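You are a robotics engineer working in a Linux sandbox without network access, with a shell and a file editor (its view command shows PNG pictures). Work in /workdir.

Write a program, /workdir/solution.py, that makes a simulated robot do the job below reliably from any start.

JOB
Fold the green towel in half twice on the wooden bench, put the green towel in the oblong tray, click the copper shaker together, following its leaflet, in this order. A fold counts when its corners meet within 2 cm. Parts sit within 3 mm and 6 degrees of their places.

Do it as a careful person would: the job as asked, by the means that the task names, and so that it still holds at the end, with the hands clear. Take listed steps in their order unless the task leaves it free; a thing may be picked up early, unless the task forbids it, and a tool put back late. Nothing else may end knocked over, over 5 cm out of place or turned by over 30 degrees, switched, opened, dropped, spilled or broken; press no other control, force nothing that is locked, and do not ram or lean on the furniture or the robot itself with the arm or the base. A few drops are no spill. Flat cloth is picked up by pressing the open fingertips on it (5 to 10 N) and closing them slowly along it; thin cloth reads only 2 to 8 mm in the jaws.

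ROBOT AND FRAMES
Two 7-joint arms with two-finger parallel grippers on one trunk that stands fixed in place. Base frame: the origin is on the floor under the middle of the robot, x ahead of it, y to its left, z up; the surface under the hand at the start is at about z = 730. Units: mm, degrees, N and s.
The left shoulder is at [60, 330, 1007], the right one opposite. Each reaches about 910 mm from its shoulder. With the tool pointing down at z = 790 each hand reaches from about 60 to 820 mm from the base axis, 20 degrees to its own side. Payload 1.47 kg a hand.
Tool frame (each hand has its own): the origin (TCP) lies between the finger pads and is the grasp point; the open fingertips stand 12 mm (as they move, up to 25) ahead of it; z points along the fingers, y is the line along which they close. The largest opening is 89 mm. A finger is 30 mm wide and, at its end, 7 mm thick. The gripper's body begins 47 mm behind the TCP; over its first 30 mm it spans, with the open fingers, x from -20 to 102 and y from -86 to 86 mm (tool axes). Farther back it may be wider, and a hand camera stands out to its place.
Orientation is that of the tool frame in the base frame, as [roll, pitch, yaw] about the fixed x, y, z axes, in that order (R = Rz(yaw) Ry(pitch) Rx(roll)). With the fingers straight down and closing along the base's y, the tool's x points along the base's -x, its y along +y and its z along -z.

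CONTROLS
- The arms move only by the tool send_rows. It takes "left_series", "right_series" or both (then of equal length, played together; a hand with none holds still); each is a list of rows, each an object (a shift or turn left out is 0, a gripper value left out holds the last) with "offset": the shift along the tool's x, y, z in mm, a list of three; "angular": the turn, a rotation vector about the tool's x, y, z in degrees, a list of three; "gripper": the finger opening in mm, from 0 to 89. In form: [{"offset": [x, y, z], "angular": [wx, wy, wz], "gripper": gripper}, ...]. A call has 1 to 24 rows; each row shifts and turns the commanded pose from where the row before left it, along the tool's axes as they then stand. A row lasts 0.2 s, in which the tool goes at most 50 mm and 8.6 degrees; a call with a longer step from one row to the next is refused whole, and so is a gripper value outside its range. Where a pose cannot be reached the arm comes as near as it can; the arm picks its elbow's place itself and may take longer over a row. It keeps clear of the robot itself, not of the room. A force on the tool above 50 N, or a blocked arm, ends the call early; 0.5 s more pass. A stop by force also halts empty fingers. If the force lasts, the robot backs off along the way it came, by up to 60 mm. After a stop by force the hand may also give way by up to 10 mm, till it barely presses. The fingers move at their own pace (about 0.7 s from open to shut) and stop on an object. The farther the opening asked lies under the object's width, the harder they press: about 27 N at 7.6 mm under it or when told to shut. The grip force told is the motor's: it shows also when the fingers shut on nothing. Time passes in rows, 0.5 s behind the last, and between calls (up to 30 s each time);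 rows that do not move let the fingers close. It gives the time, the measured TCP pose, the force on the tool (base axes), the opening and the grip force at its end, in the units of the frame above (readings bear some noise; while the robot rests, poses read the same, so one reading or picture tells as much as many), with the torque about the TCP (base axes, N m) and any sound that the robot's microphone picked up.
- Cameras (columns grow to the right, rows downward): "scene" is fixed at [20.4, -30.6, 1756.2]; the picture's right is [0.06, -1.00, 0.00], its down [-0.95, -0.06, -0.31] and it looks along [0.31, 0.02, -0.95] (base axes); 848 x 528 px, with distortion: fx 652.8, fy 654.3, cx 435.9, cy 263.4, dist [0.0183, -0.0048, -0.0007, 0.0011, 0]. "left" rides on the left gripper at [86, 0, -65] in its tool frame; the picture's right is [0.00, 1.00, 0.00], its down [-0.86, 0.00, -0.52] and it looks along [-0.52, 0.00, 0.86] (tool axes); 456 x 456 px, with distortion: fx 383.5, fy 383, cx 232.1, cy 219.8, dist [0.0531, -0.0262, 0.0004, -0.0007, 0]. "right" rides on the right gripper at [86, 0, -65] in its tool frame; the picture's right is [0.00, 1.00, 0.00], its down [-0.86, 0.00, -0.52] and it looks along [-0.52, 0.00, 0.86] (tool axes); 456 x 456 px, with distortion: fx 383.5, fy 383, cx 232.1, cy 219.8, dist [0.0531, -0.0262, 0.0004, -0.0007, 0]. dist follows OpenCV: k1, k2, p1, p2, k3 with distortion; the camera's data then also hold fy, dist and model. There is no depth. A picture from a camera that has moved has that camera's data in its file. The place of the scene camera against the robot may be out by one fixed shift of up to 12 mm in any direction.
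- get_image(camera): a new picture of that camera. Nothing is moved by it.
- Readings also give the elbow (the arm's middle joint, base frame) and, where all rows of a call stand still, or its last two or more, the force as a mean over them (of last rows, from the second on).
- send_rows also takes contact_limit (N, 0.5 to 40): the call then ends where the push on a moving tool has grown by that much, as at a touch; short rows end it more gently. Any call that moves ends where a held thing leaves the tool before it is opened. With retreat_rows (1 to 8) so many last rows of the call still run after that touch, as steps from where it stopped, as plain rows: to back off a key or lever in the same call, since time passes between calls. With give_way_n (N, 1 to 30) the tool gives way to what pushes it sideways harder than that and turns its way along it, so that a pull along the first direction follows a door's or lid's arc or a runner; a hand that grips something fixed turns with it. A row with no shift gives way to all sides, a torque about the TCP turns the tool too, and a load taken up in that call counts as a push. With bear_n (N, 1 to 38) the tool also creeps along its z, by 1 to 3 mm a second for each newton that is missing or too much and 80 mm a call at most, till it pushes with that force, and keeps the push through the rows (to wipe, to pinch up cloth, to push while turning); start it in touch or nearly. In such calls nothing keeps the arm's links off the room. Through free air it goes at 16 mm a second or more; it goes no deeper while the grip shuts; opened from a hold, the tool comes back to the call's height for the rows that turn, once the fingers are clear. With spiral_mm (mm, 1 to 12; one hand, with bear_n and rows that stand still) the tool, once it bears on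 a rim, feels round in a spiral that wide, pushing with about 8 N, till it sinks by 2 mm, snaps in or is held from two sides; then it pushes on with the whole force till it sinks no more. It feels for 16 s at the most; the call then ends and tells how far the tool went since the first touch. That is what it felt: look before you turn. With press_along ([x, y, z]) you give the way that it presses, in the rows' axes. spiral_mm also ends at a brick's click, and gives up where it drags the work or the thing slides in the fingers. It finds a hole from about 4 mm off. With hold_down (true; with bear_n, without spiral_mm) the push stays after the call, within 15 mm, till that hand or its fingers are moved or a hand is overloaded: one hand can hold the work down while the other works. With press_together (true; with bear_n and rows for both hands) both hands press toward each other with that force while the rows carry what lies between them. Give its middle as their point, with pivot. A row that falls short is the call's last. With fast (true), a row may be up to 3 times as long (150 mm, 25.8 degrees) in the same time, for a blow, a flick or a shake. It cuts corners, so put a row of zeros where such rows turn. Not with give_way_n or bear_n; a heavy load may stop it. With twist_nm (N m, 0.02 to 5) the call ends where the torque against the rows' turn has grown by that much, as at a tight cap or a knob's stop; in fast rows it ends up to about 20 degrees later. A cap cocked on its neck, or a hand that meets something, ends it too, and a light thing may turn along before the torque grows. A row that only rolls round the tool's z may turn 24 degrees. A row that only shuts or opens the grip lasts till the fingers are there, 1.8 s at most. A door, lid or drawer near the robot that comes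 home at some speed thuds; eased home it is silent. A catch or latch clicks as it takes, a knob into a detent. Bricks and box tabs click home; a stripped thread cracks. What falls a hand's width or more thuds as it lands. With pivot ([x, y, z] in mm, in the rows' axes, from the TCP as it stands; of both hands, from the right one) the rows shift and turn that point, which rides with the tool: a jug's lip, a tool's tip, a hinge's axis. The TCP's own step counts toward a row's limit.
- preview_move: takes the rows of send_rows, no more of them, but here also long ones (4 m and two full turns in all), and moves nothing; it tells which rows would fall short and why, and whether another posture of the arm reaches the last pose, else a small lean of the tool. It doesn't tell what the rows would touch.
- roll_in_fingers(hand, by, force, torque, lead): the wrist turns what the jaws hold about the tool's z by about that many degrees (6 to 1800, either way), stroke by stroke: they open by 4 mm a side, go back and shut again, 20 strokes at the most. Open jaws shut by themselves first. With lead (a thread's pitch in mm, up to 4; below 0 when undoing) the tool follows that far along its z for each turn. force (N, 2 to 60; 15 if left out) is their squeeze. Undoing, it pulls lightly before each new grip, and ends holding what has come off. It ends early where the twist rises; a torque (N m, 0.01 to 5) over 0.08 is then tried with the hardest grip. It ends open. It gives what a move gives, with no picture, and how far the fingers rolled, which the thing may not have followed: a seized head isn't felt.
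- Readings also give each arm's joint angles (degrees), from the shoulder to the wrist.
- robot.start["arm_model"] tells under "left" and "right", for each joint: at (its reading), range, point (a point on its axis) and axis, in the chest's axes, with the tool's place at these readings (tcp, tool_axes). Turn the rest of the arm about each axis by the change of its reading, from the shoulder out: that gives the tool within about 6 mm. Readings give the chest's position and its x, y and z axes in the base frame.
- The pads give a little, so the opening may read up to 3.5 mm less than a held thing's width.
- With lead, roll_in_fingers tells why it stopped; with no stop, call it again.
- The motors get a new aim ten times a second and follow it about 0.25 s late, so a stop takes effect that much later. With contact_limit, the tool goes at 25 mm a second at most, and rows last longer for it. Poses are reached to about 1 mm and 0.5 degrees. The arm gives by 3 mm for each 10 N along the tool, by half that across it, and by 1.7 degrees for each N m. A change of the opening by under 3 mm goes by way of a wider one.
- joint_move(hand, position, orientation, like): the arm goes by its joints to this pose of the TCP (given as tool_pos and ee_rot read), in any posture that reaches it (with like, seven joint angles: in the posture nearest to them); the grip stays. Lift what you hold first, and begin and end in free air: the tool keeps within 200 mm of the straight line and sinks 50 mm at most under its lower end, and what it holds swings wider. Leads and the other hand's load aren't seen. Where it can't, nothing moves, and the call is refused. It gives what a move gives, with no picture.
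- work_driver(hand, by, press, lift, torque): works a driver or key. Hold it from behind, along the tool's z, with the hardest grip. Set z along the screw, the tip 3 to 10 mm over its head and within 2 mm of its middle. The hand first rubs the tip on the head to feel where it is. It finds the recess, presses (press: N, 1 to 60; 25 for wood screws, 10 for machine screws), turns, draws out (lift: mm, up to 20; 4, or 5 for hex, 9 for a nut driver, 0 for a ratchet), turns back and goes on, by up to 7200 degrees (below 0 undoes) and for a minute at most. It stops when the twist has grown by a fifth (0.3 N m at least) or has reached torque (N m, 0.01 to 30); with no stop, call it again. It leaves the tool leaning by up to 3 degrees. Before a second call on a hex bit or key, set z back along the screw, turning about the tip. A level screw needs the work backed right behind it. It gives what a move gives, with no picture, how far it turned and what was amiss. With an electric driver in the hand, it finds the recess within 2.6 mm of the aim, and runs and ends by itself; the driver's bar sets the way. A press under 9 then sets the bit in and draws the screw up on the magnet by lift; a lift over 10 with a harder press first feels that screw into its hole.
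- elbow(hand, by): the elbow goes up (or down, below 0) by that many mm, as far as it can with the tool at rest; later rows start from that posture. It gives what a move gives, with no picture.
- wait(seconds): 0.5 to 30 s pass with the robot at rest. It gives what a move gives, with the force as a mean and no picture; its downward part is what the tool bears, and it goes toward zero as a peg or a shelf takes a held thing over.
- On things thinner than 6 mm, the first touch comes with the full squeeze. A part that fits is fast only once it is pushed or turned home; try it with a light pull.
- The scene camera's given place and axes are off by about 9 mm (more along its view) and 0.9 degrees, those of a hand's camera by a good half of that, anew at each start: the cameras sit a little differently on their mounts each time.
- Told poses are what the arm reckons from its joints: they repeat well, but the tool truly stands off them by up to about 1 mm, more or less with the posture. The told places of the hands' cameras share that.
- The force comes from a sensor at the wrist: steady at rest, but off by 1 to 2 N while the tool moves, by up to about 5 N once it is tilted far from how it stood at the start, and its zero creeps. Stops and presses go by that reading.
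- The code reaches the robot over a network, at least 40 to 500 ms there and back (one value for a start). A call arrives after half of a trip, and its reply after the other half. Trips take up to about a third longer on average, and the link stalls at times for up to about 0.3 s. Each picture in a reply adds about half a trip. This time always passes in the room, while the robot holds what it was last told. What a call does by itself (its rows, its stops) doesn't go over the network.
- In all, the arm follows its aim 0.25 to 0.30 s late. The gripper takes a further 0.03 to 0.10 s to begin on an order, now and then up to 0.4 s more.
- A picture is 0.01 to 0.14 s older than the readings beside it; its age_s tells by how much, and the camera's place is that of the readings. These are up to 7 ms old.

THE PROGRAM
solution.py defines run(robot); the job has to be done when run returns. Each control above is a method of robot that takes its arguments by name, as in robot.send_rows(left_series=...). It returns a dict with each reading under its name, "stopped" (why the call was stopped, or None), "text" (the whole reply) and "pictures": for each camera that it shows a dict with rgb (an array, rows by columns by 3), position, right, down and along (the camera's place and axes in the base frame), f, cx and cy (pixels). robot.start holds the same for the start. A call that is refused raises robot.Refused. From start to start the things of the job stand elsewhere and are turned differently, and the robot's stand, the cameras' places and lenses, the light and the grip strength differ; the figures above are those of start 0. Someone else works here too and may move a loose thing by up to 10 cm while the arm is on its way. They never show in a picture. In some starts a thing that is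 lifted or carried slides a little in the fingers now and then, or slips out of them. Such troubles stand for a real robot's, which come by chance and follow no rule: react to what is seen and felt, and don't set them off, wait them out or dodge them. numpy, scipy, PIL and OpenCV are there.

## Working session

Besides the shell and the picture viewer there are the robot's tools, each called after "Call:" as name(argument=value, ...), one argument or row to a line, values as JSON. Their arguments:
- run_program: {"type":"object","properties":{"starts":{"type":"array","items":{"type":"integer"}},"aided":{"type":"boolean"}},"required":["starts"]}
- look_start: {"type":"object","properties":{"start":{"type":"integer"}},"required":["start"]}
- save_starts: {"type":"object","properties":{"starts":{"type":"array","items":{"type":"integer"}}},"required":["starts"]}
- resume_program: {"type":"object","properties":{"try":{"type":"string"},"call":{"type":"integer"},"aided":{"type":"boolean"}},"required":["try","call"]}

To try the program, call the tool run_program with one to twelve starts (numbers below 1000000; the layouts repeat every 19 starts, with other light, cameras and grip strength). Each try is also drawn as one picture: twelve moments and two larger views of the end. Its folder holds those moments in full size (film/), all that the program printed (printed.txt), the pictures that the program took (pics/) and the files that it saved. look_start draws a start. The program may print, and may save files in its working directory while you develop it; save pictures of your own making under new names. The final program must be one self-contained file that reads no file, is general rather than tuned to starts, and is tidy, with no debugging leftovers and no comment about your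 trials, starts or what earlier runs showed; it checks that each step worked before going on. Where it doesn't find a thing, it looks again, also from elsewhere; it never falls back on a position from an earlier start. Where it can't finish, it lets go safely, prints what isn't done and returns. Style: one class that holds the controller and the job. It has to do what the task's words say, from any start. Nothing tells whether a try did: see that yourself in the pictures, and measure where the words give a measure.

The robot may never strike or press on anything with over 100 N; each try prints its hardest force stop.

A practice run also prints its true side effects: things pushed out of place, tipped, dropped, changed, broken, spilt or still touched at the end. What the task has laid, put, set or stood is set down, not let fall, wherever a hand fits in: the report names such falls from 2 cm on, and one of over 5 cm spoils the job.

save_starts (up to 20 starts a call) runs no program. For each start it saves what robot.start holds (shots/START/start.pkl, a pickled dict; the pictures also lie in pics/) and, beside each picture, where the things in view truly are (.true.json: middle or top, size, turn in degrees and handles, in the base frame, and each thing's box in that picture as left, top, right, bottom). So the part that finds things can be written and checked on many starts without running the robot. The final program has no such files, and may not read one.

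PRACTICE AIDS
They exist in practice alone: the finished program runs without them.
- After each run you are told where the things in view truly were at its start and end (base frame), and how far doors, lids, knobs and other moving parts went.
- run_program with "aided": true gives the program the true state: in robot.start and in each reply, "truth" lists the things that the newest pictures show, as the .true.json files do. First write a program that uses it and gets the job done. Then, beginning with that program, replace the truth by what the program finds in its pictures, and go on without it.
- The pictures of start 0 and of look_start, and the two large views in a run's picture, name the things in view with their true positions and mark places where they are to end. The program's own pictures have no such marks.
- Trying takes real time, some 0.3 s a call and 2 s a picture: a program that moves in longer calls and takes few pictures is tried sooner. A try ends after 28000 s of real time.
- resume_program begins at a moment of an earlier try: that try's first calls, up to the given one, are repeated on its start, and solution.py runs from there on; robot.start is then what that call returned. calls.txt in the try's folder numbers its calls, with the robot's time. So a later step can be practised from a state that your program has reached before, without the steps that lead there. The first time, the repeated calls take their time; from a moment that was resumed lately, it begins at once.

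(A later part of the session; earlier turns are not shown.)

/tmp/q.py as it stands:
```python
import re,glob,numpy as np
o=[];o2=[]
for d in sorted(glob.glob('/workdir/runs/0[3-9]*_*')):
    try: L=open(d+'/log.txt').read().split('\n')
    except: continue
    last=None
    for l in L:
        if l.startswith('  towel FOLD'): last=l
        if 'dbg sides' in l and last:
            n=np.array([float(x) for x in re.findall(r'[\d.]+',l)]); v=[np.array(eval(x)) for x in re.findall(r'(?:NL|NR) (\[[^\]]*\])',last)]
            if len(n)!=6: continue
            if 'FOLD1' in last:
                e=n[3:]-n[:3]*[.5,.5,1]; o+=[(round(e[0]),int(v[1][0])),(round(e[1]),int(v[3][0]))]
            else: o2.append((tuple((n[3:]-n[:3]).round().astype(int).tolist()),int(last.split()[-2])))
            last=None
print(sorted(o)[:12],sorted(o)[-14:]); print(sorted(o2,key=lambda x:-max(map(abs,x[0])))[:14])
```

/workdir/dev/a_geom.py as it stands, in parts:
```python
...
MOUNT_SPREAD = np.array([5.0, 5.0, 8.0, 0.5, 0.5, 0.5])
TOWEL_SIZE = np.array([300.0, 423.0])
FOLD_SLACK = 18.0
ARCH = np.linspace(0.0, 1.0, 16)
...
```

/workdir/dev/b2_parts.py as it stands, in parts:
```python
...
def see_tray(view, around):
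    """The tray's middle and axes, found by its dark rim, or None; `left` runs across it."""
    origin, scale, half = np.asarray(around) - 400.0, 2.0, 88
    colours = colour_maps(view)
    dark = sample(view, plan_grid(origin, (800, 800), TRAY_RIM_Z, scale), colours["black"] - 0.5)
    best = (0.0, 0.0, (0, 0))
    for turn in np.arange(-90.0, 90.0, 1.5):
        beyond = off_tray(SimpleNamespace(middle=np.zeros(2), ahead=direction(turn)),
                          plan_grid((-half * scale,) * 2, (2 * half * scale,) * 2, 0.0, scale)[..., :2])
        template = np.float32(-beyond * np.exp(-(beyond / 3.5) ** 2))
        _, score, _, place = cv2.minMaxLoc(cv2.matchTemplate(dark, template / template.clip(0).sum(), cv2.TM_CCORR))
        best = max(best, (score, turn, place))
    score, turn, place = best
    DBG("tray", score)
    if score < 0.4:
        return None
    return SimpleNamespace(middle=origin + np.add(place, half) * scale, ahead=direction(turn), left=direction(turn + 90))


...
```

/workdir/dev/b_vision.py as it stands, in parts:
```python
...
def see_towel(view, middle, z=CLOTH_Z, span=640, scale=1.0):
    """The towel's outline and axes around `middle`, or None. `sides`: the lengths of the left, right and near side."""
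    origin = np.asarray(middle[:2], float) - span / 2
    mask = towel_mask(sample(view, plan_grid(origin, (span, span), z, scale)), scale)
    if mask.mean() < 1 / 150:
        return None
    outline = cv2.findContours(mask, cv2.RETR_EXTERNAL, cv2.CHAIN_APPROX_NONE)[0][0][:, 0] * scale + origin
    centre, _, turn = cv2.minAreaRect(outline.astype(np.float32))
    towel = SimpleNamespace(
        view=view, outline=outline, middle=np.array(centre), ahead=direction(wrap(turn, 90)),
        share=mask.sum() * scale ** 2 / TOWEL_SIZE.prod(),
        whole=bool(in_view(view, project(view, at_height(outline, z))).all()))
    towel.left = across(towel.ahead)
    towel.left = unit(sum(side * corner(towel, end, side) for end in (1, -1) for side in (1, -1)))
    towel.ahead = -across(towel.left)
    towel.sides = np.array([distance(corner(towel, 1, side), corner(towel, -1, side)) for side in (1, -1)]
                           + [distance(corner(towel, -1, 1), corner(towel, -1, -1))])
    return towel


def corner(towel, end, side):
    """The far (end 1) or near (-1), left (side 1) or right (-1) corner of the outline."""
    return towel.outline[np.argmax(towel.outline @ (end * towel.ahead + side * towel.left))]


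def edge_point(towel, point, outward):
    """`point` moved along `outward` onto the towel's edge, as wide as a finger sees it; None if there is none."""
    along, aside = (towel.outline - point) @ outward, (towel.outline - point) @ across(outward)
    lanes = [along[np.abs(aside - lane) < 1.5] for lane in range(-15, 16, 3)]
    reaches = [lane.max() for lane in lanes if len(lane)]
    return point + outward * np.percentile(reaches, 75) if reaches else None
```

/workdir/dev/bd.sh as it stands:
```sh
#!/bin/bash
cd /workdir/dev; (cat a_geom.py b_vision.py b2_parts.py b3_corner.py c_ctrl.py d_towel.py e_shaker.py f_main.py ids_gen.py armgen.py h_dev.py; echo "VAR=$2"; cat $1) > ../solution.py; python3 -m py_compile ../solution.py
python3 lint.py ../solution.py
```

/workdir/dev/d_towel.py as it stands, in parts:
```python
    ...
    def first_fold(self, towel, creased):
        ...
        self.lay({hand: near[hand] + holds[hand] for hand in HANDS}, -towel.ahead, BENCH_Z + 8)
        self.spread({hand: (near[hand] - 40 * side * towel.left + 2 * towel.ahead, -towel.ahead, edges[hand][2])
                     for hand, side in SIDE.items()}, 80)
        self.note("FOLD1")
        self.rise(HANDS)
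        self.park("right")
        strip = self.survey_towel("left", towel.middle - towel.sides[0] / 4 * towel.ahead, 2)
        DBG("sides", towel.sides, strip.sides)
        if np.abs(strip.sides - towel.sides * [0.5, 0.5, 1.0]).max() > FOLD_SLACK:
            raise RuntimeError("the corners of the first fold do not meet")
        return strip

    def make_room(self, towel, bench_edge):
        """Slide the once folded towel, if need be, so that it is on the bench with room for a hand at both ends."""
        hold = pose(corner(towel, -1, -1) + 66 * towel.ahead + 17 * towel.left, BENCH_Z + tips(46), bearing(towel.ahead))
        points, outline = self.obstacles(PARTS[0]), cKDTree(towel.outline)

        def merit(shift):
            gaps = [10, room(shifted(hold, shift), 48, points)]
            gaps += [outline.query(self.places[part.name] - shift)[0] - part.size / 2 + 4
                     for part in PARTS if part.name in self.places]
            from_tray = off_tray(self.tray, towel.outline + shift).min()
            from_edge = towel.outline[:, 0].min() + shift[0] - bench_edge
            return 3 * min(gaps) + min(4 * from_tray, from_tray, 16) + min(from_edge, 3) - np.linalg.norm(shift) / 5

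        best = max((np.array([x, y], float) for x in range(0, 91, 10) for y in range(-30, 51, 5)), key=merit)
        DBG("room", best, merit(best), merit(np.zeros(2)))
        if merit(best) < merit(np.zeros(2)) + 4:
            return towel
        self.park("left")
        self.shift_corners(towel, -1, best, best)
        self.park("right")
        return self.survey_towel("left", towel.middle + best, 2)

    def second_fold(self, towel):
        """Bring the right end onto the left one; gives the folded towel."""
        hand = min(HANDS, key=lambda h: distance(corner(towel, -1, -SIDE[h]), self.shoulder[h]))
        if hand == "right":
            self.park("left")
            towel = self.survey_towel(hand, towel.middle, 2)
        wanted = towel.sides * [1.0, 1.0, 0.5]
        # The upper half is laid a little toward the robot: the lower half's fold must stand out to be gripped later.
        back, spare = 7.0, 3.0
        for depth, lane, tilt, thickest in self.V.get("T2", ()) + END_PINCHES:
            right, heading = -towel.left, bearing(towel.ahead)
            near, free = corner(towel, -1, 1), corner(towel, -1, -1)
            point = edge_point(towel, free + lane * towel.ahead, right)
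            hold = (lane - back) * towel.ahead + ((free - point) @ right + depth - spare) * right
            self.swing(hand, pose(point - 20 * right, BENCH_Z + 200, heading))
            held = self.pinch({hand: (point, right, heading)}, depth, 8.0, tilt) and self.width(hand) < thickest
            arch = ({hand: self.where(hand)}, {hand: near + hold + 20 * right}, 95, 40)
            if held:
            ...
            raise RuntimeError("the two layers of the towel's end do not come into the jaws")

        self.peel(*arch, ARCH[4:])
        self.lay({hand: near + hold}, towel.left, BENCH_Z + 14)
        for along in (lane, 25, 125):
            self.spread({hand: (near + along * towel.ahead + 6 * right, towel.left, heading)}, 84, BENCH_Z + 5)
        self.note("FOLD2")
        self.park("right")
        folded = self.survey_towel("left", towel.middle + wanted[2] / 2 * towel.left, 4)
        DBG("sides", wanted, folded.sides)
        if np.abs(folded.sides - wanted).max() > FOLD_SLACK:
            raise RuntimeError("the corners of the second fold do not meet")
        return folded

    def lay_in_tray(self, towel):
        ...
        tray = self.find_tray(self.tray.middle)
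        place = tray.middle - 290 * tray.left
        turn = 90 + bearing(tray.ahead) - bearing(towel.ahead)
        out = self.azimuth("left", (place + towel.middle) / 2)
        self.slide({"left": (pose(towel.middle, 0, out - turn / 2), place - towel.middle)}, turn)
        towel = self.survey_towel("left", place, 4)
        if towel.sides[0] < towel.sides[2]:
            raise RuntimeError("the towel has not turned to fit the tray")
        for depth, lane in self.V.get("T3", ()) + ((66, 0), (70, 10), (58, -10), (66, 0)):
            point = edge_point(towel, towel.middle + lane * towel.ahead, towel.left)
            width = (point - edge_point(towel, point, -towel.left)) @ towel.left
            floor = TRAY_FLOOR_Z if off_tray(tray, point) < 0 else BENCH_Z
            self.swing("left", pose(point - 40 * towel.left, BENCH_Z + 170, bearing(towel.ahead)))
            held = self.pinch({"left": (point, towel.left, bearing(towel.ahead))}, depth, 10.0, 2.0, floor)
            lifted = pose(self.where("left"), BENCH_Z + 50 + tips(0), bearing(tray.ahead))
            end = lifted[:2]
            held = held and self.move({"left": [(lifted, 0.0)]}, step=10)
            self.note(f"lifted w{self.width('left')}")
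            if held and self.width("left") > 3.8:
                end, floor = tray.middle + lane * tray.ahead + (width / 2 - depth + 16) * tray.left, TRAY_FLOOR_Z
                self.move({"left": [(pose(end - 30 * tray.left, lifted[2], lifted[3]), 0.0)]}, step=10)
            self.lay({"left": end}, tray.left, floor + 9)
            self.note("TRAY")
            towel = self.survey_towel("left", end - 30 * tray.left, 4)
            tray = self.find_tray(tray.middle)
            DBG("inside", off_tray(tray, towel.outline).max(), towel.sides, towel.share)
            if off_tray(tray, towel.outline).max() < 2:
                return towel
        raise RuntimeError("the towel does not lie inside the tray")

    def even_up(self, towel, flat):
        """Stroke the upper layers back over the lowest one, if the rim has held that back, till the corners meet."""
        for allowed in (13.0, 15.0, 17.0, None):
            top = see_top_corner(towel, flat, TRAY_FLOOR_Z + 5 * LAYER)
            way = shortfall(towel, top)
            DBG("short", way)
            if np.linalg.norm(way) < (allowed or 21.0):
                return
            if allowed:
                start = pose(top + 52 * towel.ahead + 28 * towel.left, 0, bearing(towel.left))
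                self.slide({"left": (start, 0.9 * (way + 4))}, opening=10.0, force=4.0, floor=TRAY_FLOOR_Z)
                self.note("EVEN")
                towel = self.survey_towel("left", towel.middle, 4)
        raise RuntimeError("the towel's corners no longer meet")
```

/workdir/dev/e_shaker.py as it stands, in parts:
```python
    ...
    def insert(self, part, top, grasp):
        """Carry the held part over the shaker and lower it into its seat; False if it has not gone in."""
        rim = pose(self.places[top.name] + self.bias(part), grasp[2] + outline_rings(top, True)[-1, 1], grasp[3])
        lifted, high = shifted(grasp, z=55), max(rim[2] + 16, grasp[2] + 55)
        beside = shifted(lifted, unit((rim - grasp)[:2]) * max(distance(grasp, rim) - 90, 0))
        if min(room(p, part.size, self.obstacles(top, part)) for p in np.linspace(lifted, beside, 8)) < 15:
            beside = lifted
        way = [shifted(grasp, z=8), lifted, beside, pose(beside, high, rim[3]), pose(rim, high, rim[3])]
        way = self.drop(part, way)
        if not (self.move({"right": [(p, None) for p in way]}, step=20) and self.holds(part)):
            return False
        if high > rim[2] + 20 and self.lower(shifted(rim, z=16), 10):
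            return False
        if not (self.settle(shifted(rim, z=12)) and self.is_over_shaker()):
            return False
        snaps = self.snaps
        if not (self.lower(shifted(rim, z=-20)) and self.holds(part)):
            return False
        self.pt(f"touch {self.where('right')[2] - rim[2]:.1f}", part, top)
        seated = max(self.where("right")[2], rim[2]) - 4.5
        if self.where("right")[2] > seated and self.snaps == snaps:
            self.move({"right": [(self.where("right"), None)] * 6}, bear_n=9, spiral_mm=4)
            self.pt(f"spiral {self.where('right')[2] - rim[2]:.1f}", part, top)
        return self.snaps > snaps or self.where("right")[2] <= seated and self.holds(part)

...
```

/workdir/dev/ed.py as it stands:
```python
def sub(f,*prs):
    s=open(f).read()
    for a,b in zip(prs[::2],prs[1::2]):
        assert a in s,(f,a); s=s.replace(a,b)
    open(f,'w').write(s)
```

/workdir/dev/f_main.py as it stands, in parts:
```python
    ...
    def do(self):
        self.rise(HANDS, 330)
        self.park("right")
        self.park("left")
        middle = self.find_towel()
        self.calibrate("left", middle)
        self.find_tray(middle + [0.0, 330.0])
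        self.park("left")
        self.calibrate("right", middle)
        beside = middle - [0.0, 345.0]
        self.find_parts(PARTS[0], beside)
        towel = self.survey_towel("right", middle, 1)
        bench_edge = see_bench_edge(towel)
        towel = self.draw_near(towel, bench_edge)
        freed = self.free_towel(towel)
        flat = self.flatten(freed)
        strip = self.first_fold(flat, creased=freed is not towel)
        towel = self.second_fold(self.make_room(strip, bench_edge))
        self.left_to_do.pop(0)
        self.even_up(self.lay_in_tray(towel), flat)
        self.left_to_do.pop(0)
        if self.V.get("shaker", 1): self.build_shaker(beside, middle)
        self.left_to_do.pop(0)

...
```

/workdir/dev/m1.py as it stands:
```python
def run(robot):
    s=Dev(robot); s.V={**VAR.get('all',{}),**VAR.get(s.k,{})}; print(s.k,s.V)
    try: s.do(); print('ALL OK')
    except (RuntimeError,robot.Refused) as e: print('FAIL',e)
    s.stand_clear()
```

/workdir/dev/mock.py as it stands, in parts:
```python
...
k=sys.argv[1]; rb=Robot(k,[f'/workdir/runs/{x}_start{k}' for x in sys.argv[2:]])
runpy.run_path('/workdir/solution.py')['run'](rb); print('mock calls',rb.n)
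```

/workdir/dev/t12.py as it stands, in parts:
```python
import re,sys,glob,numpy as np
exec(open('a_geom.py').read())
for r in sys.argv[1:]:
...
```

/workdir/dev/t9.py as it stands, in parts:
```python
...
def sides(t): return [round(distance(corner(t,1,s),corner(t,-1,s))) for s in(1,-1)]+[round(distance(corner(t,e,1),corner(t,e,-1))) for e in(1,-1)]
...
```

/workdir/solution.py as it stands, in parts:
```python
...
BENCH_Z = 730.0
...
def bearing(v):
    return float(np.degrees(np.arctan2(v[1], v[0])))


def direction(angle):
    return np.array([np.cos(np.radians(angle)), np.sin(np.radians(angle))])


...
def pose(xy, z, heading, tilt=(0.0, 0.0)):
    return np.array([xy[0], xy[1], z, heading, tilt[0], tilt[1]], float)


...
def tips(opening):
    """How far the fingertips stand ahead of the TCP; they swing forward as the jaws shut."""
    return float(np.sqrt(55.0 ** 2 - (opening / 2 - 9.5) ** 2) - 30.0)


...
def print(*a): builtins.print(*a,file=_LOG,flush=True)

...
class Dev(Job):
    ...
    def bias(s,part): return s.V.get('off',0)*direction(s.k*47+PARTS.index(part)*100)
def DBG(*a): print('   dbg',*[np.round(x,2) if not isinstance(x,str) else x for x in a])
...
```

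```bash
cd /workdir/dev; sed -i 's/o+=\[(round(e\[0\]),int(v\[1\]\[0\])),(round(e\[1\]),int(v\[3\]\[0\]))\]/o+=[(round(e[0]),int(v[1][0])),(round(e[1]),int(v[3][0]))]; (abs(e).max()>8) and print(d[14:],n,last[14:90])/' /tmp/q.py; python3 /tmp/q.py | head -n -2 | cut -c1-190
```

```text
031_start10 [288.5  295.38 414.08 118.34 147.05 412.  ] NL [299, 289, 731] FL-NL [20, -16, 13] NR-NL [4, -418, 0] FR-NR [9, 6, 9] to
032_start10 [288.78 208.96 415.88 132.19 126.15 389.03] NL [290, 250, 731] FL-NL [-9, 5, 4] NR-NL [30, -419, 0] FR-NR [-46, 43, 0] t
035_start10 [290.37 267.75 411.1  142.41 161.01 390.38] NL [363, 239, 731] FL-NL [6, 6, 9] NR-NL [-2, -409, 0] FR-NR [-7, 41, 22] to
052_start28 [298.14 299.14 418.35 151.03 156.02 402.06] NL [398, 269, 731] FL-NL [-17, -17, 14] NR-NL [-25, -420, 0] FR-NR [22, -10,
052_start29 [294.03 300.29 419.1  158.01 146.03 415.65] NL [321, 309, 731] FL-NL [-24, -4, 7] NR-NL [14, -420, 0] FR-NR [2, 4, 6] to
057_start29 [294.11 299.17 418.14 160.01 146.05 413.02] NL [326, 311, 731] FL-NL [-32, -7, 3] NR-NL [-1, -420, 0] FR-NR [2, 1, 5] to
057_start34 [298.67 297.03 401.01 147.   146.77 414.  ] NL [381, 251, 731] FL-NL [-5, -4, 6] NR-NL [-4, -421, 0] FR-NR [6, 3, 3] top
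058_start29 [293.38 296.38 417.1  160.   145.12 412.44] NL [324, 306, 731] FL-NL [-28, -7, 4] NR-NL [-5, -421, 0] FR-NR [0, 2, 3] to
061_start29 [293.38 296.43 417.1  159.26 145.03 403.11] NL [289, 299, 731] FL-NL [-30, -16, 5] NR-NL [37, -415, 0] FR-NR [2, 3, 5] t
```

```bash
cd /workdir/dev; python3 - <<'E'
from ed import sub
sub('a_geom.py','FOLD_SLACK = 18.0','FOLD_SLACK = 22.0','TOWEL_SIZE = np.array([300.0, 423.0])\n','')
sub('b_vision.py','        share=mask.sum() * scale ** 2 / TOWEL_SIZE.prod(),\n','')
sub('d_towel.py',
'np.abs(strip.sides - towel.sides * [0.5, 0.5, 1.0]).max()','np.abs(strip.sides * [2, 2, 1] - towel.sides).max()',
'        wanted = towel.sides * [1.0, 1.0, 0.5]\n','        sides = towel.sides\n',
'towel.middle + wanted[2] / 2 * towel.left','towel.middle + sides[2] / 4 * towel.left',
'DBG("sides", wanted, folded.sides)','DBG("sides", sides * [1, 1, 0.5], folded.sides)',
'np.abs(folded.sides - wanted).max()','np.abs(folded.sides * [1, 1, 2] - sides).max()',
', towel.sides, towel.share)',', towel.sides)',
'self.V.get("T2", ()) + ','','self.V.get("T3", ()) + ','',
'(allowed or 21.0)','(allowed or FOLD_SLACK)')
E
cat > mkfinal.py <<'E'
import re
s=''.join(open(f).read() for f in 'a_geom.py b_vision.py b3_corner.py b2_parts.py c_ctrl.py d_towel.py e_shaker.py f_main.py g_run.py'.split())
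s=s.replace(' + self.bias(part)','').replace('if self.V.get("shaker", 1): ','')
s=''.join(l for l in s.splitlines(True) if not re.match(r'\s*(DBG\(|self\.note\(|self\.note_tray\(|self\.pt\(|way = self\.drop\()',l))
s=re.sub(r'\n{4,}','\n\n\n',s)
assert not re.search(r'DBG|self\.V\b|note|self\.pt|truth|bias',s)
open('/workdir/solution.py','w').write(s); compile(s,'s','exec')
for i,l in enumerate(s.split('\n'),1):
    if len(l)>120 or l!=l.rstrip(): print('LONG',i,len(l),l.strip()[:70])
print(s.count('\n'),'lines')
E
python3 mkfinal.py; python3 lint.py ../solution.py; python3 -m pyflakes ../solution.py 2>&1 | head; cat mock.py | head -60
```

```text
LONG 504 121 return SimpleNamespace(middle=origin + np.add(place, half) * scale, ah
LONG 882 121 hold = pose(corner(towel, -1, -1) + 66 * towel.ahead + 17 * towel.left
1276 lines
python3.13: No module named pyflakes
"""Crude stand-in robot: integrates rows, replays saved pictures nearest in pose. Only to catch exceptions."""
import sys,runpy,pickle,numpy as np,os,glob
from scipy.spatial.transform import Rotation as R
sys.path.insert(0,'/workdir/dev'); from off import load
class Robot:
    class Refused(Exception): pass
    def __init__(s,k,dirs):
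        s.start=pickle.load(open(f'/workdir/shots/{k}/start.pkl','rb')); s.P=[r for d in dirs for r in load(d)]
        s.s={a:b for a,b in s.start.items() if a not in('pictures','arm_model')}; s.s.update(stopped=None,text='',truth=list(s.P[-1]['truth'].values())); s.n=0; s.i=-1
    def r(s):
        s.n+=1; assert s.n<3000; return dict(s.s)
    def send_rows(s,**a):
        L={len(v) for k,v in a.items() if k.endswith('series')}; assert len(L)==1 and 0<max(L)<=24,L
        for h in('left','right'):
            for row in a.get(h+'_series',[]):
                assert np.linalg.norm(row['offset'])<=50 and np.linalg.norm(row['angular'])<=8.6 and 0<=row.get('gripper',0)<=89,row
                q=R.from_euler('xyz',s.s[h+'_ee_rot'],degrees=True)
                s.s[h+'_tool_pos']=(s.s[h+'_tool_pos']+q.apply(row['offset'])).tolist(); s.s[h+'_ee_rot']=(q*R.from_rotvec(row['angular'],degrees=True)).as_euler('xyz',degrees=True).tolist()
                if 'gripper' in row: g=row['gripper']; s.s[h+'_grip_width']={38:57,43:63,14:33,0:4}.get(g,g); s.s[h+'_grasp_force']=20*(g in(38,43,14,0))
        return s.r()
    def joint_move(s,hand,position,orientation,like=None):
        s.s[hand+'_tool_pos']=position; s.s[hand+'_ee_rot']=orientation; return s.r()
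    def wait(s,seconds): return s.r()
    def get_image(s,camera):
        C=[(i,r) for i,r in enumerate(s.P) if r['hand']==camera]
        def d(x):
            i,r=x; pen=0.01*((i-s.i-1)%1000)
            if camera=='scene': return pen
            t=r['state']; return pen+np.linalg.norm(np.subtract(t[camera+'_tool_pos'],s.s[camera+'_tool_pos']))+100*(R.from_euler('xyz',t[camera+'_ee_rot'],degrees=True).inv()*R.from_euler('xyz',s.s[camera+'_ee_rot'],degrees=True)).magnitude()
        if camera=='scene' and s.n>20: p=dict(s.start['pictures'][camera]); p['rgb']=0*p['rgb']; return dict(s.r(),pictures={camera:p})
        if not C: return dict(s.r(),pictures={camera:s.start['pictures'][camera]})
        s.i,r=min(C,key=d); s.s['truth']=list(r['truth'].values())
        return dict(s.r(),pictures={camera:r['cam']})
os.makedirs('/tmp/mock',exist_ok=True); os.chdir('/tmp/mock')
k=sys.argv[1]; rb=Robot(k,[f'/workdir/runs/{x}_start{k}' for x in sys.argv[2:]])
runpy.run_path('/workdir/solution.py')['run'](rb); print('mock calls',rb.n)
```

```bash
cd /workdir/dev; python3 - <<'E'
from ed import sub
sub('b2_parts.py','''    return SimpleNamespace(middle=origin + np.add(place, half) * scale, ahead=direction(turn), left=direction(turn + 90))''',
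'''    middle = origin + np.add(place, half) * scale
    return SimpleNamespace(middle=middle, ahead=direction(turn), left=direction(turn + 90))''')
sub('d_towel.py','''        hold = pose(corner(towel, -1, -1) + 66 * towel.ahead + 17 * towel.left, BENCH_Z + tips(46), bearing(towel.ahead))
''','''        hold = pose(corner(towel, -1, -1) + 66 * towel.ahead + 17 * towel.left, BENCH_Z + tips(46),
                    bearing(towel.ahead))
''')
sub('b_vision.py','as wide as a finger sees it; None if there is none."""','as wide as a finger sees it."""',
'return point + outward * np.percentile(reaches, 75) if reaches else None','return point + outward * np.percentile(reaches or [0.0], 75)')
E
./bd.sh m1.py "{'all':dict(shaker=0)}"; python3 mock.py 13 035 | tail -2;  python3 mkfinal.py; python3 lint.py ../solution.py; python3 mock.py 32 057 | tail -3; cp ../solution.py final_062.py
```

```text
mock calls 137
1278 lines
Stopped, as the tin does not go into its place. Not done: clicking the shaker together.
mock calls 410
```

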